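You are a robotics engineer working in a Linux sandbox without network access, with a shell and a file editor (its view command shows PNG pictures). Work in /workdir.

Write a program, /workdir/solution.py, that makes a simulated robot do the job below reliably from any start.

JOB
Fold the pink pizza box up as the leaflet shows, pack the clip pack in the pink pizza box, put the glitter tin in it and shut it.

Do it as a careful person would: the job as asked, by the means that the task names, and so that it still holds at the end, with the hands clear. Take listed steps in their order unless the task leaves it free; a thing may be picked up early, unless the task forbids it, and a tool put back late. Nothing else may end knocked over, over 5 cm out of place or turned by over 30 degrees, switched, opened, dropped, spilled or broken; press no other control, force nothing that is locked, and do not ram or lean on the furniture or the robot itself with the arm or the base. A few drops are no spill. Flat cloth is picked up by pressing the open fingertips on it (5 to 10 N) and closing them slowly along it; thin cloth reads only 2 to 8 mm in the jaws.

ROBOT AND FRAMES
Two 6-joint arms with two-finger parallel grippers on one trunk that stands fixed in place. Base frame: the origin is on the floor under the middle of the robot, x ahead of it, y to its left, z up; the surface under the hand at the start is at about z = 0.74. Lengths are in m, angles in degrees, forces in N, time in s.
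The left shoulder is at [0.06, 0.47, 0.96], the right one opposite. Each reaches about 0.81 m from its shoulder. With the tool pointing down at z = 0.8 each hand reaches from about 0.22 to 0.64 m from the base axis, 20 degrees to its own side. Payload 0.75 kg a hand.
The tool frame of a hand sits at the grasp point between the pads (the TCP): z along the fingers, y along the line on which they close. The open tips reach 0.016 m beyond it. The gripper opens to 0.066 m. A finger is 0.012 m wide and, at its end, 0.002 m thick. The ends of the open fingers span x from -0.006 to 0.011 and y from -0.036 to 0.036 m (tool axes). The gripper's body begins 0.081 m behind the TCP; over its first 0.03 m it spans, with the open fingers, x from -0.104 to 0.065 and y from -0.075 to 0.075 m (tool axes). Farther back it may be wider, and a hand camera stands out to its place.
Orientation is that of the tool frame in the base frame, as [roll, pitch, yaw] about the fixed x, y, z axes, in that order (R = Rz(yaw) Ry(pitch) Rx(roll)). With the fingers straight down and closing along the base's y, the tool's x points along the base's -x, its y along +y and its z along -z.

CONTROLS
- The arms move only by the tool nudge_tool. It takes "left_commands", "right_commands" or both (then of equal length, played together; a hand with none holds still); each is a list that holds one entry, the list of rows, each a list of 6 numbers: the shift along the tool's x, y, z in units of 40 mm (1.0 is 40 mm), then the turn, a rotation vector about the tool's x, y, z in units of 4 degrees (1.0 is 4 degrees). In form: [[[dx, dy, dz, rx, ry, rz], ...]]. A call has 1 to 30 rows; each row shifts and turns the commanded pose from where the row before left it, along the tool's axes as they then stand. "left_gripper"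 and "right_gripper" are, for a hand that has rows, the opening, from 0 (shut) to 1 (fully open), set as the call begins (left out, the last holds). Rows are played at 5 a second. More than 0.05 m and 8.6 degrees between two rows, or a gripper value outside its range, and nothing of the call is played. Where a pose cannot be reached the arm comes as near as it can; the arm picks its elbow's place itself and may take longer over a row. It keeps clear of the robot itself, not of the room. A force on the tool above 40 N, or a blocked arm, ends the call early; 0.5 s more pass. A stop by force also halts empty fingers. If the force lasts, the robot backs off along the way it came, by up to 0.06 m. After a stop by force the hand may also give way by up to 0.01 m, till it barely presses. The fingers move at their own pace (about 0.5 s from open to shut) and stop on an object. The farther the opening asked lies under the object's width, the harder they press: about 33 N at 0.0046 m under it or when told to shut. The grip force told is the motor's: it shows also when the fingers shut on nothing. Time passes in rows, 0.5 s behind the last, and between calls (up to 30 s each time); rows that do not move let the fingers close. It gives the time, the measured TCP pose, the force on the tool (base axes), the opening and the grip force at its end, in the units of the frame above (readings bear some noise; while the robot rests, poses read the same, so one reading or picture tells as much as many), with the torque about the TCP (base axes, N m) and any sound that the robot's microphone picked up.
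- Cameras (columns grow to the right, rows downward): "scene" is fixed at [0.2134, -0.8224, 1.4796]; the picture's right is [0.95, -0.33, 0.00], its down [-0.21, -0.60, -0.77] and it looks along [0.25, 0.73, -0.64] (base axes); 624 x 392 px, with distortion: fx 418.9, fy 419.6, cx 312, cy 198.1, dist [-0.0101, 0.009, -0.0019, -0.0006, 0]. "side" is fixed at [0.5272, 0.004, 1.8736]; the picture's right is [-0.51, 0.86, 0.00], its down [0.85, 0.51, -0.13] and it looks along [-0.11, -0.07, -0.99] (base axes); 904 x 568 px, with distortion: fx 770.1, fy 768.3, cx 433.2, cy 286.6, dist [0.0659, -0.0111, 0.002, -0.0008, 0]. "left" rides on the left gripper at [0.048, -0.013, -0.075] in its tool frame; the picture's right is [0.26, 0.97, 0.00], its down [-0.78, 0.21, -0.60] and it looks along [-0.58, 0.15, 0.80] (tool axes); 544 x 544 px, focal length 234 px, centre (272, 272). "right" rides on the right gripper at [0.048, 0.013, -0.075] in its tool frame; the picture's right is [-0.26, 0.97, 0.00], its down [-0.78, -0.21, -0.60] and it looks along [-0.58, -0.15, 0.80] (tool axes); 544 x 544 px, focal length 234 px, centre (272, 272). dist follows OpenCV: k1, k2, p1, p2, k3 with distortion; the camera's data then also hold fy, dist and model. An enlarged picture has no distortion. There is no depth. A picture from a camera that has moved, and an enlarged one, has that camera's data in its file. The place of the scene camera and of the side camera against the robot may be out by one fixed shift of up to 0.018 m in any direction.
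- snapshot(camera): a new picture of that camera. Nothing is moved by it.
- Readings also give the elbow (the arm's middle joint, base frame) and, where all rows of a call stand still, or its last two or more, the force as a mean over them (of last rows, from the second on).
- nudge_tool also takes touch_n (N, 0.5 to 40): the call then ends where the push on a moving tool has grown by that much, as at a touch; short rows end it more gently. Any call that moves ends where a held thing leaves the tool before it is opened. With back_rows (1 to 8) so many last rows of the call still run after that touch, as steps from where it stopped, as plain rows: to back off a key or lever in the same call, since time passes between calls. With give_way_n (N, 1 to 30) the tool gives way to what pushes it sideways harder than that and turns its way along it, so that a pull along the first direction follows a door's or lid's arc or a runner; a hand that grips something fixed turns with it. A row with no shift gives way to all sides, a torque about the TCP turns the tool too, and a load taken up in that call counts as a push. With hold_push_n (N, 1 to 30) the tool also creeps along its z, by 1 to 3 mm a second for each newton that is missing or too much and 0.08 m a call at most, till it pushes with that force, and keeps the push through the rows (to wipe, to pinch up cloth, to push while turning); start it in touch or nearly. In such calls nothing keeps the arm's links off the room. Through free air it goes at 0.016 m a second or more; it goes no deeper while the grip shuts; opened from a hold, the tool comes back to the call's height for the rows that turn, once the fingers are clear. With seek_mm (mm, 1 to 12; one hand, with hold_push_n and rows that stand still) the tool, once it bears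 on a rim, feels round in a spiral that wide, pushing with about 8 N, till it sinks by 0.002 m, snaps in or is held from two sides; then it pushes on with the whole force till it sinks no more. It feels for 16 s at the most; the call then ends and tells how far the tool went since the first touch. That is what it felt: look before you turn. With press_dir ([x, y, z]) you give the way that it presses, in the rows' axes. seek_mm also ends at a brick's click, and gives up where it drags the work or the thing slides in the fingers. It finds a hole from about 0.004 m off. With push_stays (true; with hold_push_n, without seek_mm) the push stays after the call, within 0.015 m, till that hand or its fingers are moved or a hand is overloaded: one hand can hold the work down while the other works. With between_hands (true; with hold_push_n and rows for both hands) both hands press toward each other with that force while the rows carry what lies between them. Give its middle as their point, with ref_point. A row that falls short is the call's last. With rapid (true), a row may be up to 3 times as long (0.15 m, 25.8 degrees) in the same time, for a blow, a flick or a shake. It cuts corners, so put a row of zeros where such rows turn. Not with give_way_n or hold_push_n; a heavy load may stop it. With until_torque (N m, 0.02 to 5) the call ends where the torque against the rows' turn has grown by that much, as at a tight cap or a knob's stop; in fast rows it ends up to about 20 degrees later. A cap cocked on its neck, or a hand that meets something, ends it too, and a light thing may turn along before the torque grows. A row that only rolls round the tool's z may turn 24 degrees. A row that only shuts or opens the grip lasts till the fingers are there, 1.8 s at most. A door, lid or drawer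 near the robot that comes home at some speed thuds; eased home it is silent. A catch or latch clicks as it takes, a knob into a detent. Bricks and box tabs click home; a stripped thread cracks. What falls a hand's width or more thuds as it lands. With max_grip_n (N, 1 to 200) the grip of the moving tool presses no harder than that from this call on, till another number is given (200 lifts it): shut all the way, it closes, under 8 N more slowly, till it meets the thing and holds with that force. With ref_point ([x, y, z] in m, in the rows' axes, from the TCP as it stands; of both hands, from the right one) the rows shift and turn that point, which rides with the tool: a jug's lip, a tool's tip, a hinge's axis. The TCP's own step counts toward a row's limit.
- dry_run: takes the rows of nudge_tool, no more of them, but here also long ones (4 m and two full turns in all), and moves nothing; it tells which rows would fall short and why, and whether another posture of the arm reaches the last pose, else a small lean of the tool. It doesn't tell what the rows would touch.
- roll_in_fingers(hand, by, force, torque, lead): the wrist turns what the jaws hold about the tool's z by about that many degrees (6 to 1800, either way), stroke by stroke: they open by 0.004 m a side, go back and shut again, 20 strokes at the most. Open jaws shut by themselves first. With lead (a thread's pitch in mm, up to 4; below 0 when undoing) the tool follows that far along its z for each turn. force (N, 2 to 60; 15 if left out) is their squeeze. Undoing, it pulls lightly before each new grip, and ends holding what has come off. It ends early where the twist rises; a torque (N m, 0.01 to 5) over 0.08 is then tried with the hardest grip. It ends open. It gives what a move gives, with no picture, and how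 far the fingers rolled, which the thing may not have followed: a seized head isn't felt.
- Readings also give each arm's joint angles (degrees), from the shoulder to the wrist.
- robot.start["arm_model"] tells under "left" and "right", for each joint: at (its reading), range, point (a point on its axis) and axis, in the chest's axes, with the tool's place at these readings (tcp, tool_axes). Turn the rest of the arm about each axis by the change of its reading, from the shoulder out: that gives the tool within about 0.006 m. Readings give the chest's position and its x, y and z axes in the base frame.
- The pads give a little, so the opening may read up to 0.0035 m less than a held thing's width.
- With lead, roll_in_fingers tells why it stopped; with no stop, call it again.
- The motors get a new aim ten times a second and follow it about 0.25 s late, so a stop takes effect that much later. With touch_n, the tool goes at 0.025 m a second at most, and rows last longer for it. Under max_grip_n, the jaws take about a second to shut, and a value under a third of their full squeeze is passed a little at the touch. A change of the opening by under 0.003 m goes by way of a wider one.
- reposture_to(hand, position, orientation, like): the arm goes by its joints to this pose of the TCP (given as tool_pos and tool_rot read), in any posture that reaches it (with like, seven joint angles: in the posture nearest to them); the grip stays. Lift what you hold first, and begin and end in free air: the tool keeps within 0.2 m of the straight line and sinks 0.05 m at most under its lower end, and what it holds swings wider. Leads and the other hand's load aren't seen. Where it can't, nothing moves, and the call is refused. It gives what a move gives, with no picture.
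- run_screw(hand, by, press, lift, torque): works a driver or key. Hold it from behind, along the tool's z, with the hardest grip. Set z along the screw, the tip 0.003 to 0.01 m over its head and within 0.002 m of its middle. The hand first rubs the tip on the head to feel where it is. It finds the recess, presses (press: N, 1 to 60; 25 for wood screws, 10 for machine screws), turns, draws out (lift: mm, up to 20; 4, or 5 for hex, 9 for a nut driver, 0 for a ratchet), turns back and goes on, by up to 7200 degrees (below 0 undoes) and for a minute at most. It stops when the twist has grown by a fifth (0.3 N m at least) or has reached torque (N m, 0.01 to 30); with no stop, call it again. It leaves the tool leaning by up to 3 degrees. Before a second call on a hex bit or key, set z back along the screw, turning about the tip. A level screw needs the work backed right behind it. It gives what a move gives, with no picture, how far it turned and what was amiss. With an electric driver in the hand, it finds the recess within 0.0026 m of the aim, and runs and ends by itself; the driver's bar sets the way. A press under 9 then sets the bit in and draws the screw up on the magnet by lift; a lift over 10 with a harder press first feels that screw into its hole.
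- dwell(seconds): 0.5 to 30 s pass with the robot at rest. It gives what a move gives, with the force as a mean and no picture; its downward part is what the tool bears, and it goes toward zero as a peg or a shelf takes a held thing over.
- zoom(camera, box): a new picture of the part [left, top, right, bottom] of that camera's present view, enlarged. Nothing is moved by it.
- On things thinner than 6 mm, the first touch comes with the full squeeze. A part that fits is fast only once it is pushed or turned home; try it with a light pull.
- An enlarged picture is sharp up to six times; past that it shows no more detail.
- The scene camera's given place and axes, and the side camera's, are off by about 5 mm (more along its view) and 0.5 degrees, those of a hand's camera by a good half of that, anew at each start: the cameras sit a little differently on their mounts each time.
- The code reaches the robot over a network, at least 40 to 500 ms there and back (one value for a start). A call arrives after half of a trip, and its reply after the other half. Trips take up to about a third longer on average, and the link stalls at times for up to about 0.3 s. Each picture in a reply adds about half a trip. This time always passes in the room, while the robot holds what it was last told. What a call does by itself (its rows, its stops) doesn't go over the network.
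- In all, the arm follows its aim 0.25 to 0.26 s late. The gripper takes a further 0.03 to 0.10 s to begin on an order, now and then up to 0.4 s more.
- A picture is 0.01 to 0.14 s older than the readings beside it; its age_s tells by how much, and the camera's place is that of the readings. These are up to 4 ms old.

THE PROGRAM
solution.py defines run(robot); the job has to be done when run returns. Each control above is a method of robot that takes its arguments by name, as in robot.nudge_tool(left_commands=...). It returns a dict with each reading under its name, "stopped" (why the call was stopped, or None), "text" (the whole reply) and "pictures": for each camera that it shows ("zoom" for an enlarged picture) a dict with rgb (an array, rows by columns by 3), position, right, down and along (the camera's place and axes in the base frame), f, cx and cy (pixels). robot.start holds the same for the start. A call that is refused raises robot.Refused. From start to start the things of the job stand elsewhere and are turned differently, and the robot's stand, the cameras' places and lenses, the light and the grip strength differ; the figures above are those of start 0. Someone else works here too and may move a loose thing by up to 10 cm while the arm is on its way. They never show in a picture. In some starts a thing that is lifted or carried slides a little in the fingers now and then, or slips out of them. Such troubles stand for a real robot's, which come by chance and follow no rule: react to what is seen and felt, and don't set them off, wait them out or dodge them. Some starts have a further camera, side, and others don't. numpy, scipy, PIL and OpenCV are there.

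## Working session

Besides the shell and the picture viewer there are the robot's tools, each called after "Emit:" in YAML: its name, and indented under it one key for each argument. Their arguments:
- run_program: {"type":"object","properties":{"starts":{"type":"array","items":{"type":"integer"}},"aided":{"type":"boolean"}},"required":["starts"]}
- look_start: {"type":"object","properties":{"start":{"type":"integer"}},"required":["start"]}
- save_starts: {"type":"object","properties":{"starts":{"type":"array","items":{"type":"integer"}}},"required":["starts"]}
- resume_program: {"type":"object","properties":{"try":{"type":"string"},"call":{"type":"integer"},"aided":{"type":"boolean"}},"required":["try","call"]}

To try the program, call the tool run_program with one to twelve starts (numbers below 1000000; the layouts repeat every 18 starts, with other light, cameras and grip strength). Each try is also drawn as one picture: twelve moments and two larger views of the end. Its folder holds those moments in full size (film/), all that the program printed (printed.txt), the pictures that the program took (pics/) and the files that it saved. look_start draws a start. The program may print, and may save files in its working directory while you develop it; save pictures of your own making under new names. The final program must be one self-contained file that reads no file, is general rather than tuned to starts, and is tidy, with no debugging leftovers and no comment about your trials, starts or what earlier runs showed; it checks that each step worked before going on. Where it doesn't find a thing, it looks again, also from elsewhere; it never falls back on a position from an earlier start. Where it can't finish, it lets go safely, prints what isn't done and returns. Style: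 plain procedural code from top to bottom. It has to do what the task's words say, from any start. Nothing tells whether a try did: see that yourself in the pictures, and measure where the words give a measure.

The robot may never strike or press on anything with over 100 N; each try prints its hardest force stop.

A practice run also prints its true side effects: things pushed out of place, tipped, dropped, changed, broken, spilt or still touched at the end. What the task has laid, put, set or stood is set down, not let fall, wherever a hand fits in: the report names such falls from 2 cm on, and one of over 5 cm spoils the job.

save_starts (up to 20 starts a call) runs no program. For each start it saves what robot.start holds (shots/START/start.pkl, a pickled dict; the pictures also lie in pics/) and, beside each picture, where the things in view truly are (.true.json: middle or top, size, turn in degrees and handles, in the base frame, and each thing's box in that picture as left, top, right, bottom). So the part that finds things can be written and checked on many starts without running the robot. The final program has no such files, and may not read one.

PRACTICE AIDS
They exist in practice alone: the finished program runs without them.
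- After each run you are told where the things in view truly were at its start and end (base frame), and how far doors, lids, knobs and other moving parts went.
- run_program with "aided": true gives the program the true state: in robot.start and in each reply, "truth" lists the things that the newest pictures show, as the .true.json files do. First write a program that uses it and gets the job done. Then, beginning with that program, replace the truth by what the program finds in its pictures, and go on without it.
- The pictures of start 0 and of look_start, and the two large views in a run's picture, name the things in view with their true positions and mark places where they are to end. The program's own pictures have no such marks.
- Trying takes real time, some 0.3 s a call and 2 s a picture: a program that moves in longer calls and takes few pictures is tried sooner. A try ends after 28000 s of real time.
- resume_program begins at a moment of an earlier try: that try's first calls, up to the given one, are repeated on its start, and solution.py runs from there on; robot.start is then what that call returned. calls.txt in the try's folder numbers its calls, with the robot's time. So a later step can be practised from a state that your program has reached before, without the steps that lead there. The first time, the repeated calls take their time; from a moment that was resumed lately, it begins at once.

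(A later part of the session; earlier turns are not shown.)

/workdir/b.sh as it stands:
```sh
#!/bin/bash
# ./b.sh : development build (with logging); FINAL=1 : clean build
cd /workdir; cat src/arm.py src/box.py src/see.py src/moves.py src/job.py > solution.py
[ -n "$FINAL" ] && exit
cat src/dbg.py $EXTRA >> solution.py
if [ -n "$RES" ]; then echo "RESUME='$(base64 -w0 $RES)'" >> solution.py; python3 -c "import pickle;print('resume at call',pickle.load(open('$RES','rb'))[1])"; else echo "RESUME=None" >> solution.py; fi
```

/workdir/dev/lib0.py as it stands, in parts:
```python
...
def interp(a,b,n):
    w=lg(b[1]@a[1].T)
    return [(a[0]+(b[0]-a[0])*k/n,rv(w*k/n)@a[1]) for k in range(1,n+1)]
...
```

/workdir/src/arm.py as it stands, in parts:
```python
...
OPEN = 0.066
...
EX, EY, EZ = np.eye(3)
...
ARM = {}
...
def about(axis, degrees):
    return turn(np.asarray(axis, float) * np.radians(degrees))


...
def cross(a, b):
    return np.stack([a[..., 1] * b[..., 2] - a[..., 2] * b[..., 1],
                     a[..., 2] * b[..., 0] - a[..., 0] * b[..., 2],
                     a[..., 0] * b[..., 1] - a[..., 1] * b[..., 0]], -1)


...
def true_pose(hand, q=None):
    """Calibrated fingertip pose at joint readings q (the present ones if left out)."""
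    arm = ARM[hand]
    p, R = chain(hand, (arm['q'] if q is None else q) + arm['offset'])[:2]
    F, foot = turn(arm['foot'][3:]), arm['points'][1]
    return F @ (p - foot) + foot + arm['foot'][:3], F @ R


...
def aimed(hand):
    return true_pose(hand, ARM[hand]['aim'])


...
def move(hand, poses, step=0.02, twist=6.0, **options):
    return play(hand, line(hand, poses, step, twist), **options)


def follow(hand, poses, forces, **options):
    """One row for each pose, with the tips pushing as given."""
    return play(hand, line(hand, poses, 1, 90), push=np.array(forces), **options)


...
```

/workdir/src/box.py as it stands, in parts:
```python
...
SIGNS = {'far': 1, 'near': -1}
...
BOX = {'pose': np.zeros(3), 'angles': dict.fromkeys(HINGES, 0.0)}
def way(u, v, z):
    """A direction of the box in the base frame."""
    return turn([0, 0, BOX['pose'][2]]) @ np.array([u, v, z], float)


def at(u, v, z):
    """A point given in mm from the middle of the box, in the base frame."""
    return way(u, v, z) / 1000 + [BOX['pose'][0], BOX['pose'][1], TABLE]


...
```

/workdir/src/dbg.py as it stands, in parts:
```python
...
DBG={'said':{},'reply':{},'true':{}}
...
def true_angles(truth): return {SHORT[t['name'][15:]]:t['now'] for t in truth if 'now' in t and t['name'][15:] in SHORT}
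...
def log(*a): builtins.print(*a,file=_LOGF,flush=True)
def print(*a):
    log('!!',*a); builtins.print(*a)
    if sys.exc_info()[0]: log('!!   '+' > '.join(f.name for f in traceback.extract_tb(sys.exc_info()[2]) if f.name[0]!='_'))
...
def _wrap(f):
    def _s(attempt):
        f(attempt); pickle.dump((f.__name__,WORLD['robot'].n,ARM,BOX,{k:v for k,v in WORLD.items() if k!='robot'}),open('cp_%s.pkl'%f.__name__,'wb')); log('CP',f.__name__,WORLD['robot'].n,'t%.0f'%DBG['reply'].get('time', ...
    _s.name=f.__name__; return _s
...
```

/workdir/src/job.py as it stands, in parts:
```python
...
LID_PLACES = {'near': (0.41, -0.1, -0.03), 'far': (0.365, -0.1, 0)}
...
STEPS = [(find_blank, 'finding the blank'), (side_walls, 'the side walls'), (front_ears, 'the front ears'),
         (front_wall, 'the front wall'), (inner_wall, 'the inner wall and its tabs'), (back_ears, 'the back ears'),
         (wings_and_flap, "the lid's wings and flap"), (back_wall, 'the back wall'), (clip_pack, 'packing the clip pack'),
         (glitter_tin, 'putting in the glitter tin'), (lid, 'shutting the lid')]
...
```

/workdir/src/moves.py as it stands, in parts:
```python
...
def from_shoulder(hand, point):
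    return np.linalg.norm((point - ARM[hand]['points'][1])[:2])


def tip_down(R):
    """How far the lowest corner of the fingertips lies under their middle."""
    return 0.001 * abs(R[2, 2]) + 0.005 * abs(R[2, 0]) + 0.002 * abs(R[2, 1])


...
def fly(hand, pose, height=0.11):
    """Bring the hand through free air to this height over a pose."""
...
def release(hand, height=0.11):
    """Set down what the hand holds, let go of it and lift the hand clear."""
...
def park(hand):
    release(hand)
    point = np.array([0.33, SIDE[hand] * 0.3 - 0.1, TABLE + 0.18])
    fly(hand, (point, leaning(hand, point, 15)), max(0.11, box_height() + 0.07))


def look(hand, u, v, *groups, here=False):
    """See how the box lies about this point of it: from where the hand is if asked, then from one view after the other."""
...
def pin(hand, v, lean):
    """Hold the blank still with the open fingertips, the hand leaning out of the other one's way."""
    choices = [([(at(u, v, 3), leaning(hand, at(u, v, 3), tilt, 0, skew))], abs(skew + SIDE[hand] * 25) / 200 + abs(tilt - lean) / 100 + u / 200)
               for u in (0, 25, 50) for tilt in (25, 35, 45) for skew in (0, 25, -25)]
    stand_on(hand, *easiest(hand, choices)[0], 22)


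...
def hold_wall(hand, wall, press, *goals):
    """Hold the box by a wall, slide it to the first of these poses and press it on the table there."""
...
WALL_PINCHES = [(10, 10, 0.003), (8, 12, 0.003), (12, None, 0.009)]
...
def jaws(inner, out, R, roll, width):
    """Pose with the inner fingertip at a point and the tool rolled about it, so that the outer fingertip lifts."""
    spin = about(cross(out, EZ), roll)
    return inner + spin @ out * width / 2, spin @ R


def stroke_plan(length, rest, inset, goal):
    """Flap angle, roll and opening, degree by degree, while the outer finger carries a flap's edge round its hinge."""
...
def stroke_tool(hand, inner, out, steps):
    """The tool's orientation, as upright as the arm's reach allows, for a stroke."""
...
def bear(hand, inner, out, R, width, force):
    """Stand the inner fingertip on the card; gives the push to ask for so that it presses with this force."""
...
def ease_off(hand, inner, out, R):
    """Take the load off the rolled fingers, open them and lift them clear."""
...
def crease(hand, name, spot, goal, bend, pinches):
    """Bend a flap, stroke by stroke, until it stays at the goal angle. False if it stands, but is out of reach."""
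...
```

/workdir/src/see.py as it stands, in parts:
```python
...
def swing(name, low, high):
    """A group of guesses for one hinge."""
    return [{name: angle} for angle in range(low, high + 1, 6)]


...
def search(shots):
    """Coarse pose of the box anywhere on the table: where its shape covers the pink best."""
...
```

```bash
cd /workdir && echo S7; awk '/^CP back_ears/{f=1} /^CP wings/{f=0} f' runs/036_start7/log.txt | grep -E '^(bear|first_stroke|SEEN|TIGHT)' | head -36 | cut -c1-110; echo S0;  awk '/^CP back_ears/{f=1} /^CP wings/{f=0} f' runs/036_start0/log.txt | grep -E '^(bear|first_stroke|SEEN|TIGHT)' | cut -c1-110 | grep -A12 -E 'SEEN.*(nw=5|fw=-1|flap=-0)'
```

```text
S7
SEEN n311 r 275/286 P410,-100,-1 d4,0 ffe=85(90) nw=-0(0) 1.0s
bear n313 t503 r -119,-230,16 e0,0,1 F1,0,0 w57.2  B406,-101,-1
bear n314 t504 r -122,-232,0 e-3,-2,-3 F-0,-2,14 w56.8  B406,-101,-1
first_stroke n315 t505 r -122,-232,0 e-3,-2,-3 F-0,-1,18 w57.1  B406,-101,-1
first_stroke n316 t507 r -116,-233,0 e-2,-3,-3 F1,1,16 w43.3  B406,-101,-1
first_stroke n317 t510 r -110,-233,10 e-0,-3,-7 F0,-0,13 w31.9  B406,-101,-2
SEEN n325 r 273/284 P411,-99,-1 d4,0 ffe=85(90) nw=-0(0) 0.9s
bear n327 t524 r -115,-230,15 e1,-0,0 F1,1,2 w62.9  B407,-100,-1
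bear n328 t525 r -119,-232,-0 e-3,-2,-3 F1,1,7 w63.1  B407,-101,-1
first_stroke n329 t527 r -116,-232,-0 e-3,-2,-3 F-10,-1,19 w49.4  B407,-101,-1
first_stroke n330 t529 r -105,-233,11 e3,-3,-6 F-7,-0,11 w37.1  B407,-101,-1
SEEN n338 r 269/279 P412,-99,-0 d5,0 ffe=85(90) nw=0(0) 1.0s
bear n340 t543 r -118,-232,15 e1,-2,1 F0,0,1 w56.9  B408,-100,-1
bear n341 t545 r -121,-233,-0 e-3,-3,-3 F-0,-0,12 w56.8  B408,-100,-1
first_stroke n342 t546 r -121,-233,-0 e-3,-3,-3 F-0,-0,23 w57.1  B408,-100,-1
first_stroke n343 t547 r -116,-233,0 e-1,-3,-3 F1,-0,19 w44.3  B408,-100,-1
first_stroke n344 t549 r -108,-234,10 e2,-4,-7 F1,-1,15 w31.2  B408,-100,-1
SEEN n352 r 257/269 P414,-99,-0 d5,1 ffe=85(90) nw=-0(0) 1.0s
bear n354 t563 r -117,-229,14 e-1,1,-0 F1,0,2 w62.8  B409,-100,0
bear n355 t565 r -120,-231,-0 e-4,-1,-3 F-0,0,10 w62.8  B409,-100,0
first_stroke n356 t566 r -118,-232,-0 e-5,-2,-3 F-1,2,19 w51.1  B409,-100,-1
first_stroke n357 t569 r -110,-232,12 e-3,-2,-5 F-3,-1,25 w40.9  B409,-100,-1
SEEN n365 r 238/250 P414,-99,-0 d5,1 ffe=85(90) nw=0(1) 0.9s
bear n367 t582 r -116,-230,14 e1,0,-1 F1,0,1 w62.9  B410,-100,0
bear n368 t583 r -118,-231,-0 e-2,-1,-3 F-2,-0,13 w62.8  B410,-100,0
first_stroke n369 t585 r -114,-231,-0 e-1,-1,-3 F-8,-1,14 w49.8  B409,-100,-1
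first_stroke n370 t588 r -103,-232,11 e5,-2,-6 F-9,-1,20 w40.3  B410,-100,0
SEEN n378 r 264/275 P415,-98,0 d5,0 ffe=85(90) nw=-0(0) 0.8s
bear n380 t602 r -119,-231,16 e0,-1,1 F0,-0,2 w56.8  B411,-99,0
bear n381 t603 r -122,-233,-0 e-3,-3,-3 F-1,-0,7 w56.8  B411,-99,0
first_stroke n382 t604 r -122,-233,-0 e-3,-3,-3 F1,-0,16 w56.9  B411,-99,0
first_stroke n383 t605 r -116,-233,0 e-2,-3,-3 F2,1,15 w43.4  B411,-100,0
first_stroke n384 t608 r -109,-234,9 e1,-4,-7 F1,-1,16 w31.7  B411,-100,0
SEEN n392 r 268/280 P416,-98,1 d5,1 ffe=85(90) nw=-0(0) 0.6s
bear n394 t621 r -117,-230,16 e-1,0,1 F0,-0,2 w62.8  B412,-99,1
bear n395 t622 r -120,-232,0 e-3,-2,-3 F-2,-0,12 w62.9  B412,-99,1
S0
SEEN n336 r 145/149 P361,-99,-1 d4,2 fw=-1(0)~4 0.8s
bear n337 t691 r 117,-230,15 e-2,0,-0 F0,-0,2 w56.8  B358,-101,-1
bear n338 t693 r 116,-230,3 e-2,-0,-0 F-1,-0,22 w57.2  B358,-101,-1
first_stroke n339 t694 r 116,-230,3 e-2,-0,-0 F-1,-1,28 w57.2  B358,-101,-1
first_stroke n340 t696 r 113,-230,3 e-1,-0,-1 F-1,-1,31 w49.8  B358,-101,-1
first_stroke n341 t699 r 106,-230,13 e-4,0,-4 F-1,-1,23 w30.8 fw=2 B358,-101,-1
SEEN n348 r 139/152 P359,-98,-2 d3,2 fw=2(2) 0.7s
bear n350 t715 r 115,-230,14 e-1,-0,-1 F0,0,2 w62.8  B355,-101,-2
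bear n351 t717 r 115,-230,3 e-1,-0,-0 F0,-0,22 w62.7  B355,-101,-2
first_stroke n352 t720 r 111,-230,3 e-2,-0,-0 F12,1,28 w54.1  B355,-101,-2
first_stroke n354 t724 l 3,100,31 e-2,0,1 F-3,2,19 w8.3 fw=14 B354,-101,-2
first_stroke n354 t724 r 108,-230,16 e-2,0,-1 F-1,-1,2 w53.0  B354,-101,-2
SEEN n359 r 160/166 P357,-99,-2 d4,2 fw=11(14)~4 0.8s
--
SEEN n394 r 71/75 P368,-101,2 d5,2 flap=-0(1)~3 0.7s
bear n395 t800 r -2,-377,15 e-2,1,-0 F0,0,1 w63.2  B364,-104,2
bear n396 t802 r -2,-377,2 e-2,1,-1 F-4,-1,22 w63.2  B364,-104,2
first_stroke n397 t804 r -1,-374,2 e-1,1,-1 F1,-9,23 w51.8 inner=98 top=82 B364,-105,2
first_stroke n398 t806 r -1,-369,17 e-1,1,-0 F-2,-11,25 w47.9 flap=45 B364,-105,2
SEEN n403 r 63/67 P369,-102,2 d4,3 flap=20(19)~3 0.7s
bear n404 t818 r -1,-374,14 e-1,-1,-1 F0,-0,2 w65.6  B365,-105,2
bear n405 t820 r -1,-373,2 e-1,-1,-0 F-2,-3,24 w65.1  B365,-105,2
SEEN n412 r 65/66 P369,-102,2 d4,3 flap=34(32) 0.6s
bear n413 t834 r -0,-369,16 e-0,-0,1 F1,1,1 w65.6  B365,-105,2
bear n414 t836 r -2,-368,2 e-2,0,-1 F-2,-1,22 w65.6  B365,-105,2
SEEN n425 r 57/59 P369,-102,2 d4,2 flap=84(82) 0.7s
```

```bash
cd /workdir && cat > tools/ps.py <<'E'
import sys,re,glob
for d in sorted(glob.glob('runs/'+sys.argv[1])):
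    L=open(d+'/log.txt').read().split('\n'); cur=[]; out={}
    for l in L:
        if l.startswith('bear') and ' r ' in l: last=l
        if l.startswith('first_stroke') and ' r ' in l: cur.append(l)
        if 'SEEN' in l and cur:
            m=re.search(r'(near|far|nw|fw|flap)=(-?\d+)\((-?\d+)\)',l.split(' ',5)[-1])
            g=lambda s:re.search(r' r (\S+) e(\S+) F(\S+) w(\S+)',s).groups()
            a=g(cur[-2]) if len(cur)>1 else g(cur[-1]); b=g(cur[-1])
            if m: out.setdefault(m.group(1),[]).append('%s e%s F%s w%s>%s =%s'%('A' if len(cur)==3 else 'C',a[1],a[2],a[3],b[3],m.group(3)))
            cur=[]
    for k,v in out.items(): print(d[-3:],k,len(v),' | '.join(v[:3]+(['...']+v[-2:] if len(v)>5 else v[3:])))
E
python3 tools/ps.py '036*'
```

```text
rt0 near 1 C e1,-1,-1 F-10,-0,22 w58.8>54.8 =17
rt0 far 1 C e1,-1,-0 F14,2,27 w59.1>55.6 =18
rt0 nw 1 A e-1,-1,-0 F-1,-1,21 w45.6>41.4 =16
rt0 fw 2 A e-1,-0,-1 F-1,-1,31 w49.8>30.8 =2 | C e-2,-0,-0 F12,1,28 w54.1>53.0 =14
rt0 flap 1 C e-1,1,-1 F1,-9,23 w51.8>47.9 =19
rt1 far 1 C e-0,-1,-3 F11,3,29 w59.5>57.2 =13
rt1 near 1 C e-2,-3,-2 F-11,-1,19 w58.4>54.8 =16
rt1 nw 23 A e-3,-2,-2 F1,1,17 w44.9>34.3 =0 | C e-2,-2,-2 F-10,-1,16 w50.6>37.8 =0 | A e-2,-2,-2 F-0,-1,19 w46.7>30.9 =0 | ... | C e-3,-1,-2 F-12,-1,23 w49.8>36.0 =4 | A e-2,-2,-2 F2,-0,18 w46.2>39.9 =17
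rt1 fw 1 A e-2,-2,-3 F2,-0,24 w49.9>34.7 =9
rt1 flap 1 C e-5,-0,-2 F-0,-10,25 w51.2>47.4 =18
t13 far 1 C e0,-1,-1 F9,0,27 w58.9>55.4 =17
t13 near 1 C e-1,-2,-1 F-11,-2,20 w58.8>55.4 =16
t13 nw 2 A e-2,-2,-1 F-0,-2,21 w47.6>31.5 =3 | C e-2,-1,-1 F-11,-2,19 w51.1>47.4 =19
t13 fw 2 A e-2,-2,-2 F0,-0,28 w49.5>30.2 =3 | C e-3,-1,-2 F7,-1,31 w53.7>49.7 =13
t13 flap 1 C e-1,0,-1 F-0,-8,18 w51.6>47.9 =18
t15 near 1 C e-0,-1,-2 F-9,-1,23 w59.0>55.3 =17
t15 far 1 C e0,-1,-3 F13,3,29 w60.1>56.4 =18
t15 nw 1 A e-1,-2,-2 F1,-1,20 w44.6>38.4 =15
t15 fw 1 A e-2,-1,-3 F3,1,27 w51.6>30.9 =7
t15 flap 1 C e-2,1,-3 F1,-8,25 w51.2>47.4 =18
rt7 far 1 C e-0,-3,-4 F12,0,27 w59.3>55.5 =16
rt7 near 1 C e-2,-3,-3 F-9,-1,18 w58.2>54.9 =16
rt7 nw 59 A e-2,-3,-3 F1,1,16 w43.3>31.9 =0 | C e-3,-2,-3 F-10,-1,19 w49.4>37.1 =0 | A e-1,-3,-3 F1,-0,19 w44.3>31.2 =0 | ... | C e-4,-0,-3 F-11,0,21 w48.7>36.2 =0 | A e-3,-1,-3 F1,0,16 w44.2>39.6 =15
rt7 fw 1 A e-1,-1,-5 F3,0,28 w52.0>30.6 =9
```

```bash
cd /workdir && for s in 0 5 6 2; do echo == $s; awk '/^CP back_ears/{f=1} f' runs/034_start$s/log.txt | grep -E 'first_stroke|bear|pinch|crease' | head -14 | cut -c1-140; done; grep -n "def first_stroke" -A28 dev/moves.py
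```

```text
== 0
CUT stopped in row 6 (right hand): the force on the tool passed its limit at 44 N (t [] first_stroke 621
CUT stopped in row 4 (right hand): the force on the tool passed its limit at 46 N (t [] first_stroke 626
== 5
== 6
CUT stopped in row 6 (right hand): the force on the tool passed its limit at 46 N (t [] first_stroke 626
CUT stopped in row 2 (right hand): the force on the tool passed its limit at 40 N (t [] first_stroke 621
CUT stopped in row 6 (right hand): the force on the tool passed its limit at 45 N (t [] first_stroke 626
== 2
CUT stopped in row 5 (right hand): the force on the tool passed its limit at 43 N (t [] first_stroke 626
106:def first_stroke(hand, hinge, out, R, length, force, squeeze, pull, short):
107-    """Lift a flat-lying flap by its edge, with the inner fingertip standing on the card."""
108-    inset = 0.007 if pull is None else 0.012
109-    inner, width = hinge - out * inset + EZ * (0.003 + tip_down(R)), inset + length
110-    press = bear(hand, inner, out, R, min(0.066, width + 0.009), force)
111-    if pull is None:
112-        move(hand, [jaws(inner, out, R, -2, width + 0.009)], push=[0, 0, -press])
113-        move(hand, [jaws(inner, out, R, -2, width)], grip=width - 0.016, max_grip_n=squeeze, rest=2)
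114-        rolls, pull = [-4.4, -4.4, -1.4], 0
115-    else:
116-        inner, width = inner + out * 0.002, width - 0.002
117-        follow(hand, [jaws(inner, out, R, roll, width) for roll in (-2, -2, -4.2, -4.2, -2.4, -2.4)],
118-               [-EZ * press - out * pull * part for part in (0, 0, 0, 0.4, 0.8, 1)], grip={hand: width - 0.001})
119-        rolls = []
120-    say('caught', hand)
121-    rolls += list(np.linspace(0, 33, 7)[1:])
122-    follow(hand, [jaws(inner, out, R, roll, width - 0.002) for roll in rolls], [-EZ * press - out * pull],
123-           grip={hand: length - short}, max_grip_n=squeeze)
124-    return inner
125-
126-
127-def ease_off(hand, inner, out, R):
128-    """Take the load off the rolled fingers, open them and lift them clear."""
129-    roll, width = np.degrees(np.arcsin(-true_pose(hand)[1][:, 2] @ -out)), ARM[hand]['width']
130-    count = 1 + int((0.066 - width) / np.interp(from_shoulder(hand, inner), [0.3, 0.45], [0.02, 0.066]))
131-    inner = inner + EZ * 0.002
132-    move(hand, [jaws(inner, out, R, roll, width)], push=[0, 0, -8], max_grip_n=6)
133-    for part in np.arange(1, count + 1) / count:
134-        opening = width + (0.066 - width) * part
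```

```bash
cd /workdir && for s in 0 5 6 2 15 17; do echo == $s; awk '/^CP back_ears/{f=1} f' runs/034_start$s/log.txt | grep -A2 -E '^caught' | grep -v '^--' | head -12 | cut -c1-120; done
```

```text
== 0
caught  t492 r 111,-269,5 e-1,-0,0 F-1,1,-0 w55.5  B364,-98,0 
CUT stopped in row 4 (right hand): the force on the tool passed its limit at 46 N (t [] first_stroke 626
lost    t494 l 5,101,28 e0,0,0 F1,-2,1 w8.5  B364,-98,0 
caught  t506 r 114,-270,5 e2,0,1 F11,-0,21 w50.9  B365,-98,0 
first (10, 10, 0.003) F30 z4.5 G0 t509 r 103,-270,16 e-5,0,-2 F-3,-3,29 w37.2  B364,-98,0 
SEEN    t513  B364,-98,0 
caught  t520 r 115,-271,5 e1,-1,1 F0,-0,24 w46.5  B364,-98,0 
first (12, None, 0.009) F27 z4.6 G0 t523 r 109,-270,15 e-1,0,-3 F-4,-2,19 w31.0 fw=6.8 B364,-98,0 
SEEN    t528  B362,-98,-1 
caught  t593 r -2,-372,4 e-2,3,1 F-2,-8,18 w49.9  B359,-99,-2 
first (8, 12, 0.003) F28 z3.9 G8 t596 r -1,-366,18 e-1,4,1 F-6,-8,30 w46.2 flap=44 B361,-97,-2 
SEEN    t600 flap=20 B361,-97,-2 
== 5
caught  t397 r 112,-269,0 e-1,1,-3 F13,1,26 w50.7  B366,-98,1 
first (10, 10, 0.003) F21 z0.3 G0 t399 r 99,-269,11 e-9,1,-6 F-4,-2,34 w36.0  B365,-98,0 
SEEN    t403  B364,-98,0 
caught  t409 r 113,-269,0 e-2,1,-3 F4,1,29 w47.2  B364,-98,0 
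first (12, None, 0.009) F17 z0.4 G0 t411 r 106,-268,11 e-4,2,-6 F3,1,23 w32.8 fw=9.0 B364,-98,0 
SEEN    t416  B362,-99,0 
caught  t499 r -2,-375,0 e-2,-0,-3 F-1,-9,27 w51.6  B365,-97,1 
first (10, 10, 0.003) F17 z0.4 G8 t501 r -2,-368,15 e-2,2,-2 F-2,-11,27 w47.6 flap=44 B366,-97,1 
SEEN    t505 flap=18 B367,-96,1 
caught  t564 r -115,-272,1 e-3,-2,-2 F-11,-2,21 w50.5 nw=1.6 B408,-103,-1 
first (10, 10, 0.003) F17 z0.7 G9 t566 r -105,-273,15 e3,-3,-3 F-10,-2,21 w46.6 nw=44 B409,-103,0 
SEEN    t570 nw=17 B411,-102,1 
== 6
caught  t396 r 113,-270,4 e-0,-0,1 F15,2,28 w51.3  B362,-97,0 
CUT stopped in row 6 (right hand): the force on the tool passed its limit at 46 N (t [] first_stroke 626
lost    t397 l -1,104,26 e0,0,0 F-0,0,1 w8.3  B362,-97,0 
caught  t407 r 116,-271,5 e0,-0,0 F1,-0,0 w56.1  B365,-99,1 
first (10, 10, 0.003) F27 z3.7 G0 t410 r 102,-271,16 e-6,-1,-2 F4,-2,25 w39.6  B365,-99,1 
SEEN    t415  B364,-99,0 
caught  t420 r 114,-269,5 e-0,1,1 F2,1,18 w48.3  B364,-99,0 
first (12, None, 0.009) F29 z4.2 G0 t423 r 105,-268,14 e-4,2,-3 F0,0,12 w31.4 fw=3.8 B364,-99,0 
SEEN    t426  B363,-98,-1 
caught  t432 r 110,-270,4 e-2,0,1 F10,-0,22 w53.2  B362,-98,-1 
CUT stopped in row 6 (right hand): the force on the tool passed its limit at 45 N (t [] first_stroke 626
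lost    t434 l -2,104,26 e0,0,0 F-1,0,-0 w8.3 fw=20 B362,-98,-1 
== 2
caught  t388 r 110,-270,1 e-3,0,-2 F7,-1,35 w50.5  B364,-98,0 
CUT stopped in row 5 (right hand): the force on the tool passed its limit at 43 N (t [] first_stroke 626
lost    t390 l 0,104,27 e0,0,0 F-0,0,-0 w8.4 fw=8.3 B364,-98,0 
caught  t443 r -2,-374,1 e-2,0,-2 F0,-9,25 w51.9  B359,-101,-2 
first (8, 12, 0.003) F17 z1.7 G7 t445 r -2,-366,16 e-2,3,-1 F-4,-10,27 w47.7 flap=45 B361,-99,-2 
SEEN    t449 flap=18 B362,-99,-2 
caught  t491 r -111,-271,2 e2,-1,-1 F-5,-1,6 w50.3  B404,-105,-1 
first (8, 12, 0.003) F18 z1.9 G0 t494 r -99,-272,14 e9,-2,-4 F-7,-0,15 w40.2  B406,-105,0 
SEEN    t499  B406,-104,0 
caught  t504 r -113,-271,2 e0,-1,-1 F-7,-0,11 w49.8  B406,-104,0 
first (10, 10, 0.003) F22 z1.5 G0 t506 r -101,-272,13 e7,-2,-4 F-5,-0,9 w37.0  B408,-104,0 
SEEN    t511  B408,-104,1 
== 15
caught  t440 r 114,-270,3 e2,-0,0 F15,1,24 w50.5  B364,-99,1 
first (10, 10, 0.003) F23 z3.1 G0 t443 r 102,-269,15 e-6,1,-3 F8,1,23 w37.0  B364,-99,1 
SEEN    t448  B363,-100,0 
caught  t455 r 114,-270,3 e0,0,-0 F-0,0,31 w45.5  B362,-99,0 
first (12, None, 0.009) F21 z3.6 G0 t458 r 107,-268,13 e-3,2,-4 F-3,0,23 w30.8 fw=7.1 B363,-100,0 
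SEEN    t463 top=79 B361,-100,-1 
caught  t522 r -2,-372,3 e-2,3,0 F0,-7,18 w50.2  B357,-101,-1 
first (10, 10, 0.003) F26 z2.9 G9 t524 r -1,-366,18 e-1,3,0 F-6,-7,25 w46.6 flap=44 B357,-101,-1 
SEEN    t529 flap=18 B358,-101,-1 
caught  t577 r -113,-270,3 e-1,0,0 F-11,-1,20 w50.9 inner=101 B412,-104,0 
first (10, 10, 0.003) F20 z3.4 G10 t579 r -104,-270,17 e4,0,-0 F-10,-1,26 w47.4 nw=44 B413,-103,1 
SEEN    t584 nw=18 B414,-103,1 
== 17
caught  t347 r 114,-271,2 e1,-1,-1 F15,1,27 w51.6  B365,-97,1 
first (8, 12, 0.003) F20 z2.1 G0 t349 r 100,-271,13 e-7,-1,-5 F-2,-3,36 w34.9  B364,-97,0 
SEEN    t352  B363,-98,0 
caught  t358 r 112,-270,2 e-1,-0,-1 F8,-1,27 w52.9  B362,-97,0 
CUT stopped in row 6 (right hand): the force on the tool passed its limit at 44 N (t [] first_stroke 626
lost    t360 l -0,104,28 e0,0,0 F-0,1,-0 w8.3 fw=17 B362,-97,0 
caught  t413 r -2,-374,2 e-2,1,-1 F0,-10,18 w51.6  B359,-99,-1 
first (8, 12, 0.003) F22 z1.4 G5 t415 r -1,-366,17 e-1,4,-1 F-4,-9,27 w47.7 flap=45 B360,-97,-2 
SEEN    t418 flap=18 B361,-97,-1 
caught  t454 r -113,-271,2 e-0,-1,-1 F-10,-2,15 w49.2  B408,-106,0 
first (8, 12, 0.003) F17 z1.8 G0 t457 r -100,-271,14 e7,-1,-3 F-9,-1,17 w40.0  B409,-105,1 
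SEEN    t462  B410,-105,1 
```

```bash
cd /workdir && awk '/^CP wings/{f=1} f' runs/036_start15/log.txt | grep -vE '^(stow|rise|release|GOOD|open_jaws)' | cut -c1-150 | head -75
```

```text
CP wings_and_flap 407 t764
hold_wall n408 t769 l 28,113,28 e1,3,-2 F-4,5,1 w8.8  B387,-92,0
hold_wall n409 t770 l 3,107,27 e1,3,-3 F-4,6,15 w8.8  B387,-92,0
SEEN n411 r 337/340 P395,-91,1 d9,1  0.4s
raise_back n413 t778 l -4,116,26 e-1,1,-4 F3,-3,-2 w8.8 lid=-2 B386,-80,1 z46 tilt25
raise_back n414 t781 r -2,-314,55 e-2,-0,-3 F3,-1,-1 w0.2  B386,-79,1 z47 tilt25
raise_back n415 t783 l -2,101,28 e1,1,-2 F-3,6,0 w8.7 back=12 lid=11 B390,-94,3 z3 tilt2
raise_back n416 t784 l -2,101,28 e1,1,-2 F1,-1,12 w8.7  B390,-94,2 z3 tilt2
raise_back n417 t790 r 4,-120,78 e4,-5,3 F-1,-2,-1 w0.2 back=81 lid=5 nbe=89 B390,-94,3 z2 tilt1
raise_back n418 t791 r 3,-104,77 e3,-5,2 F-2,-6,0 w0.2 back=90 fbe=90 lid=12 B390,-94,3
raise_back n419 t796 r -0,-286,225 e-0,0,-0 F-2,1,0 w0.2 lid=-2 nbe=87 B390,-94,2
SEEN n423 r 293/300 P399,-92,3 d10,2 back=24 lid=-1(-2) 2.0s
hold_wall n424 t804 l -4,102,27 e4,3,-3 F3,-4,-1 w8.7  B386,-95,1
hold_wall n425 t805 l -1,103,27 e2,2,-3 F2,-3,-1 w8.7  B383,-96,1
CP back_wall 428 t809
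SEEN n432 l 231/237 P391,-95,1 d9,1  0.4s
CP clip_pack 445 t847
SEEN n448 l 226/234 P391,-96,1 d9,-0  0.5s
CP glitter_tin 461 t881
SEEN n464 l 201/215 P391,-93,1 d9,0  0.3s
stand_on n466 t890 l -1,115,4 e-1,0,0 F-3,5,4 w65.5  B383,-94,1
stand_on n467 t892 l -0,115,4 e-0,-0,-0 F-5,7,17 w66.2  B383,-94,1
stand_on n468 t893 l -0,114,4 e-0,-1,0 F-5,6,8 w65.5  B383,-94,1
shut_lid n471 t903 r 2,-119,76 e2,-3,1 F-1,-1,-2 w0.4 back=80 fbe=89 lid=2 nbe=89 B383,-91,1
shut_lid n472 t905 r 1,-101,75 e1,-2,0 F-0,-4,-2 w0.4 back=90 fbe=90 lid=8 B383,-91,1
shut_lid n473 t906 r 2,-96,73 e2,-5,0 F-2,-5,4 w0.4 lid=16 B383,-89,2
shut_lid n474 t907 r 3,-91,70 e3,-6,-2 F-0,-6,2 w0.4 lid=29 nbe=91 B384,-89,2
shut_lid n475 t908 r 8,-79,75 e8,-14,-4 F-1,-9,0 w0.4 fbe=93 lid=41 nbe=93 B387,-85,3 z5 tilt2
shut_lid n476 t910 r 22,-67,83 e22,-32,-4 F-2,-18,7 w0.4 fbe=109 fw=81 nbe=108 B399,-76,4 z9 tilt5
CUT n477 row 3 (right hand): the arm was blocked (hand on something outside); the c
shut_lid n478 t913 l 12,124,4 e12,9,0 F1,5,5 w65.9 fbe=95 fw=79 nbe=95 B427,-79,5 z8 tilt4
shut_lid n478 t913 r 51,-63,90 e7,-9,-0 F1,-5,1 w0.4  B427,-79,5 z8 tilt4
CUT n479 row 8 (right hand): the arm was blocked (hand on something outside); the c
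shut_lid n480 t917 l 8,124,4 e8,9,0 F-2,7,8 w65.9 fw=78 B439,-78,7 z4 tilt2
shut_lid n480 t917 r 66,-56,93 e6,-7,0 F4,-3,2 w0.4  B439,-78,7 z4 tilt2
shut_lid n481 t919 l -3,137,48 e-3,-1,-2 F2,-3,-2 w65.9 fbe=93 lid=39 nbe=93 B434,-71,7
shut_lid n482 t920 l -4,138,68 e-4,-0,-4 F-0,0,-1 w0.0  B434,-70,7
shut_lid n483 t922 l -6,89,69 e-6,-2,-3 F-2,2,0 w0.0 fbe=92 nbe=91 B434,-70,7
shut_lid n484 t926 r 39,15,93 e39,-27,21 F-2,-18,23 w0.4 flap=107 lid=37 B416,-4,3
shut_lid n485 t927 l -1,139,75 e-1,-1,-5 F2,-2,-2 w0.0 flap=71 lid=41 B406,13,1
CUT n486 row 5 (right hand): the force on the tool passed its limit at 41 N (the re
shut_lid n486 t929 r 29,41,87 e0,0,0 F-8,-18,35 w0.4 flap=74 lid=38 B411,25,0
shut_lid n487 t931 r 13,45,81 e13,-9,6 F-1,-4,6 w0.5 fbe=90 flap=75 nbe=90 B403,35,-2
UNSEEN n495 l 60/261 P394,-93,1 d-3,-163 back=81(39)~3 lid=29(18)~3 flap=79(62) 4.9s
UNSEEN n497 l 25/228 P397,-95,1 d-1,-165 back=70(39) lid=40(18) flap=78(62) 5.7s
UNSEEN n499 l 9/139 P395,-93,1 d-2,-163 back=80(39)~8 lid=0(18)~8 flap=79(62) 5.2s
UNSEEN n501 l 25/197 P394,-94,1 d-4,-163 back=79(39)~5 lid=31(18)~4 flap=79(62) 6.2s
UNSEEN n503 l 40/203 P397,-91,0 d-0,-161 back=70(39)~5 lid=40(18)~6 flap=79(62) 5.5s
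UNSEEN n503 l 41/200 P399,-52,14 d1,-121 back=41(39)~4 lid=11(18)~6 flap=79(62) 3.9s
UNSEEN n503 l 26/192 P409,-47,15 d12,-117 back=39(39)~5 lid=-3(18)~6 flap=79(62) 3.9s
UNSEEN n503 l 6/175 P403,-55,15 d5,-124 back=40(39)~8 lid=10(18)~8 flap=79(62) 4.2s
UNSEEN n503 l 15/161 P397,-47,16 d-0,-117 back=81(39)~3 lid=19(18)~3 flap=79(62) 4.4s
UNSEEN n503 l 25/192 P403,-50,14 d6,-120 back=70(39)~5 lid=-0(18)~7 flap=79(62) 4.6s
!! Setback at shutting the lid: the box is not seen clearly.
!!   run > lid > look
UNSEEN n507 l 51/257 P393,-93,1 d-5,-162 back=31(39)~3 lid=61(18) flap=79(62) 4.8s
UNSEEN n509 l 32/250 P397,-91,1 d-0,-161 back=70(39)~3 lid=39(18)~3 flap=79(62) 5.3s
UNSEEN n511 l 6/131 P393,-93,1 d-4,-163 back=80(39)~8 lid=20(18)~8 flap=79(62) 3.9s
UNSEEN n513 l 34/211 P393,-94,1 d-4,-163 back=79(39)~5 lid=31(18)~4 flap=79(62) ffe=86(90) 4.5s
UNSEEN n515 l 34/200 P398,-92,0 d0,-161 back=80(39)~5 lid=30(18)~6 flap=79(62) ffe=86(90) 3.8s
SEEN n515 l 248/287 P405,69,-5 d7,1 back=38(39) lid=22(18) flap=79(62) ffe=86(90) 4.2s
stand_on n517 t1062 l -2,115,4 e-2,0,-0 F-7,4,8 w65.0  B398,69,-5
stand_on n518 t1063 l -0,115,3 e-0,-0,-0 F-3,3,14 w65.2  B398,69,-5
stand_on n519 t1064 l -0,115,3 e-0,-0,-0 F-6,4,13 w65.2  B398,69,-5
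TIGHT right lid_poses 0 room 54 ease 0.49
shut_lid n522 t1073 r 3,-118,73 e3,-2,-2 F-2,-3,2 w0.4 back=71 lid=24 nbe=89 B398,72,-5
shut_lid n523 t1074 r -0,-100,73 e-0,-0,-2 F-1,-4,2 w0.4 back=85 B397,72,-5
shut_lid n524 t1075 r -2,-92,68 e-2,-1,-5 F-1,-4,4 w0.4 back=90 fbe=90 lid=31 nbe=90 B397,72,-5
shut_lid n525 t1077 r -0,-89,65 e-0,-4,-7 F-2,-6,3 w0.4 lid=40 B398,73,-5
shut_lid n526 t1078 r 11,-77,71 e11,-12,-8 F-3,-13,3 w0.4 fbe=91 nbe=91 B408,82,-3 z4 tilt2
shut_lid n527 t1080 r 31,-60,81 e31,-25,-6 F-3,-18,5 w0.4 fbe=103 nbe=103 B425,94,-1 z9 tilt4
shut_lid n528 t1081 r 57,-41,90 e57,-41,-4 F-3,-26,10 w0.4 back=92 fbe=119 fw=77 nbe=117 B449,107,2 z14 tilt7
CUT n529 row 3 (right hand): the arm was blocked (hand on something outside); the c
shut_lid n530 t1084 l 14,139,3 e14,24,-1 F3,12,13 w65.0 fbe=96 nbe=96 B484,96,9 z6 tilt3
shut_lid n530 t1084 r 99,-40,90 e19,-14,3 F4,-1,-0 w0.4  B484,96,9 z6 tilt3
```

```bash
cd /workdir && for s in 0 1 13; do echo == $s; awk '/^CP glitter/{f=1} f' runs/036_start$s/log.txt | grep -vE '^(stow|rise|release|GOOD|open_jaws|stand_on)' | cut -c1-130; done
```

```text
== 0
CP glitter_tin 479 t971
SEEN n482 l 199/205 P393,-92,1 d5,0  0.4s
shut_lid n489 t994 r 2,-118,79 e2,-3,4 F-2,-2,2 w0.0 back=81 lid=2 B389,-90,1
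shut_lid n490 t995 r 1,-101,78 e1,-1,3 F-1,-4,2 w0.0 back=90 fbe=90 lid=10 nbe=90 B388,-90,1
shut_lid n491 t997 r 2,-95,74 e2,-4,1 F-1,-5,4 w0.0 lid=22 B389,-90,1
shut_lid n492 t998 r 3,-90,72 e3,-5,-1 F-1,-4,2 w0.0 lid=34 B389,-89,2
shut_lid n493 t1000 r 8,-79,75 e8,-14,-4 F-1,-9,0 w0.0 fbe=96 lid=41 nbe=96 B392,-83,3 z4 tilt2
shut_lid n494 t1001 r 1,-39,84 e1,-4,-3 F-2,-4,3 w0.0 fbe=100 fw=87 lid=60 nbe=100 nw=87 B391,-84,3
shut_lid n495 t1003 r -1,-1,90 e-1,-2,-4 F-2,-3,2 w0.0 lid=68 B391,-87,3
shut_lid n496 t1005 r -1,35,94 e-1,-1,-3 F-3,-3,0 w0.0 lid=72 B391,-88,2
shut_lid n497 t1007 l 1,138,47 e1,-0,-3 F3,-2,-2 w65.7  B391,-88,2
shut_lid n498 t1008 l 0,139,70 e0,1,-2 F0,0,-2 w0.2  B391,-88,2
shut_lid n499 t1010 l 2,94,69 e2,3,-3 F-3,3,-0 w0.2 flap=113 B391,-88,2
shut_lid n500 t1012 r 4,40,76 e4,-2,4 F-3,-4,10 w0.0 flap=117 lid=81 B395,-89,2
shut_lid n501 t1014 l -1,140,78 e-1,0,-2 F3,-2,-2 w0.2 flap=94 lid=83 B395,-90,2
shut_lid n502 t1016 r 3,46,50 e3,-8,-6 F-3,-7,15 w0.0 far=89 flap=89 lid=91 near=89 nw=88 B396,-84,2
shut_lid n503 t1017 r -2,54,72 e-2,0,-3 F0,-0,-2 w0.0  B396,-84,2
SEEN n511 l 209/238 P400,-84,2 d5,-1 back=90 lid=90(91) flap=83(89) fw=83(88) nw=82(88) 1.5s
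CP lid 511 t1030
!! The box is folded, packed and shut.
== 1
CP glitter_tin 792 t1244
SEEN n795 l 191/193 P388,-92,2 d-1,0 ffe=85(90) 0.3s
shut_lid n802 t1263 r 1,-118,78 e1,-3,3 F-2,-1,0 w0.1 back=83 fbe=89 lid=3 B389,-92,2
shut_lid n803 t1264 r 1,-102,77 e1,-3,2 F-1,-4,1 w0.1 back=90 lid=12 nbe=90 B389,-92,2
shut_lid n804 t1265 r 3,-95,73 e3,-3,0 F-1,-4,4 w0.1 fbe=90 lid=25 B389,-91,2
shut_lid n805 t1266 r 2,-89,70 e2,-5,-3 F0,-5,-0 w0.1 lid=38 B389,-91,2
shut_lid n806 t1267 r 1,-67,76 e1,-2,-3 F2,-2,-1 w0.1 fbe=92 lid=52 nbe=92 B389,-89,2
shut_lid n807 t1269 r 0,-37,85 e0,-2,-3 F-3,-3,1 w0.1 lid=62 B389,-89,2
shut_lid n808 t1270 r -1,-0,92 e-1,-1,-1 F-2,-2,2 w0.1 lid=68 B389,-89,2
shut_lid n809 t1272 r -1,37,95 e-1,0,-2 F-2,-2,1 w0.1 lid=72 B390,-90,2
shut_lid n810 t1273 l -0,139,48 e-0,1,-2 F2,-3,-3 w65.9  B390,-90,2
shut_lid n811 t1275 l 0,138,71 e0,0,-1 F2,-1,-2 w0.0  B390,-90,2
shut_lid n812 t1276 l 1,96,65 e1,5,-7 F-3,4,-0 w0.0 flap=107 B390,-90,2
shut_lid n813 t1278 r 2,39,70 e2,-3,-2 F-1,-2,1 w0.1 back=87 flap=90 lid=87 B391,-98,2
shut_lid n814 t1279 l -0,140,77 e-0,0,-3 F3,-2,-2 w0.0  B391,-98,2
shut_lid n815 t1281 r -1,46,48 e-1,-7,-8 F-4,-6,12 w0.1 back=91 flap=89 lid=91 B392,-96,2
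shut_lid n816 t1282 r -0,53,73 e-0,-0,-2 F1,1,-2 w0.1 back=88 B392,-96,2
SEEN n824 l 181/184 P391,-94,2 d-0,1 back=88 lid=91(91) flap=80(89) ffe=85(90) 1.8s
CP lid 824 t1293
!! The box is folded, packed and shut.
== 13
CP glitter_tin 504 t840
SEEN n507 l 216/232 P386,-95,1 d5,-1  0.4s
shut_lid n514 t860 r 1,-118,78 e1,-2,3 F-2,-2,0 w0.0 back=82 fbe=89 lid=4 nbe=89 B382,-91,0
shut_lid n515 t861 r 2,-101,77 e2,-1,3 F-1,-3,-1 w0.0 back=90 fbe=90 lid=11 B382,-90,1
shut_lid n516 t862 r 3,-94,74 e3,-2,1 F1,-4,3 w0.0 lid=26 nbe=90 B382,-89,1
shut_lid n517 t863 r 3,-89,71 e3,-4,-1 F-1,-4,1 w0.0 lid=37 B382,-89,1
shut_lid n518 t864 r 2,-69,76 e2,-5,-3 F2,-3,-0 w0.0 fbe=92 fw=86 lid=50 nbe=92 B383,-86,1
shut_lid n519 t865 r 2,-37,84 e2,-2,-3 F-2,-3,2 w0.0 lid=62 B383,-87,1
shut_lid n520 t866 r 1,-3,90 e1,-3,-4 F-1,-4,1 w0.0 lid=68 B383,-87,1
shut_lid n521 t868 r 0,35,95 e0,-1,-2 F-2,-2,1 w0.0 lid=72 B383,-87,1
shut_lid n522 t869 l -0,139,47 e-0,1,-3 F2,-2,-2 w66.1  B383,-88,1
shut_lid n523 t871 l 0,139,70 e0,1,-2 F-1,0,-1 w0.0  B383,-88,1
shut_lid n524 t872 l 3,95,70 e3,4,-2 F-2,4,1 w0.0 flap=115 B383,-88,1
shut_lid n525 t874 r 5,40,75 e5,-2,3 F-3,-6,10 w0.0 flap=117 lid=81 B386,-90,0
shut_lid n526 t875 l 1,140,78 e1,-0,-2 F3,-2,-2 w0.0 fw=88 flap=94 lid=84 B386,-91,0
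shut_lid n527 t877 r 1,47,49 e1,-6,-7 F-4,-7,14 w0.0 flap=89 lid=91 B387,-86,0
shut_lid n528 t878 r -1,54,73 e-1,0,-2 F-1,1,-1 w0.0  B387,-86,0
SEEN n536 l 228/234 P392,-87,1 d5,-1 back=91 lid=90(91) flap=79(89) 2.3s
CP lid 536 t890
!! The box is folded, packed and shut.
```

```bash
cd /workdir
cat > /tmp/x_pinch.py <<'E'

def trial(hand,name,hinge,out,R,length,force,variant,delta,top=12):
    inner, width = hinge - out * 0.012 + EZ * (0.003 + tip_down(R)), 0.012 + length
    R=about(cross(out,EZ),delta)@R
    press = bear(hand, inner, out, R, min(OPEN, width + 0.009), force)
    slip=true_pose(hand)[0]-aimed(hand)[0]; slid=slip@out; G=10; pull=10
    if variant[-1]=='z':
        inner=inner+EZ*slip[2]
        move(hand,[jaws(inner,out,R,-2,width+.009)],push=[0,0,-15]); press=float(np.clip(18+force-ARM[hand]['force'][2],8,force+5))
    inner, width = inner + out * 0.002, width - 0.002; rolls=[]
    if variant[0]=='0':
        follow(hand, [jaws(inner, out, R, roll, width) for roll in (-2, -2, -4.2, -4.2, -2.4, -2.4)],[-EZ * press - out * pull * part for part in (0, 0, 0, 0.4, 0.8, 1)], grip=width - 0.001)
    elif variant[0]=='1':
        follow(hand, [jaws(inner, out, R, roll, width) for roll in (-2, -2, -4.2, -4.2, -2.4, -2.4)],[-EZ * press - out * pull * part for part in (0, 0, 0, 0.4, 0.8, 1)], grip=width - slid - 0.005,max_grip_n=8)
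    else:
        follow(hand, [jaws(inner, out, R, -2, width)]*6,[-EZ * press - out * pull * part for part in (0, 0, 0.3, 0.7, 1, 1)], grip=length-.003,max_grip_n=8); rolls=[-4.2,-4.2,-2.2]; G=8
    w1=ARM[hand]['width']; F=ARM[hand]['force'][2]
    ok=follow(hand, [jaws(inner, out, R, roll, width - 0.002) for roll in rolls+list(np.arange(5.5,top+1,5.5))],[-EZ * press - out * pull], grip=length - .003, max_grip_n=G)
    a=true_angles(DBG['reply']['truth']).get(name,-9)
    log('TRIAL',name,variant,delta,'slid%.1f ez%.1f F%.0f w%.1f>%.1f'%(slid*1e3,slip[2]*1e3,F,w1*1e3,ARM[hand]['width']*1e3),'ang',round(a),'' if ok else 'cut')
    ease_off(hand, inner, out, R)

def exp(attempt):
    if attempt: return
    park('right')
    side = 'near' if BOX['pose'][0] > 0.42 else 'far'
    pin('left',185,35); crease('right', side, -60, 60, 173, WALL_PINCHES)
    for name, pl in (('near wing','near'),('far wing','far')):
        release('left'); hold_wall('right', side, 0, LID_PLACES[pl]); release('right')
        pin('left', 90, 35)
        s=SIGNS[pl]; place=(s*97,-230); length=.0415
        force=np.interp(from_shoulder('right', at(*place, 0)), [0.25, 0.45], [24, 29])
        for k,(variant,delta,top) in enumerate([(v,d,12) for d in (0,1.3,-1.3) for v in ('0','1','2','1z')]+[('1z' if pl=='near' else '2z',0,33)]):
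            out=way(s,0,0); R=stroke_tool('right',at(*place,3)-out*.009,out,stroke_plan(length,0,.009,38))
            if not k: fly('right',(at(*place,0),R),.13)
            look('right',*place,here=True); out=way(s,0,0); R=stroke_tool('right',at(*place,3)-out*.009,out,stroke_plan(length,0,.009,38))
            trial('right',name,at(*place,0),out,R,length,force,variant,delta,top)
        look('right',*place,swing(name,0,60),here=True)
STEPS[1:]=[(_wrap(exp),'exp')]
E
EXTRA=/tmp/x_pinch.py ./b.sh && OUT=/tmp/fk python3 tools/fake.py 107 2>&1 | tail -3; grep TRIAL /tmp/fk/log.txt | head -3
```

```text
The box is folded, packed and shut.
fake ok t=422 calls=310
 
TRIAL near wing 0 0 slid0.0 ez0.0 F-1 w50.5>38.5 ang 0 
TRIAL near wing 1 0 slid0.0 ez0.0 F-1 w46.5>38.5 ang 0 
TRIAL near wing 2 0 slid0.0 ez0.0 F-1 w38.5>38.5 ang 0 
```

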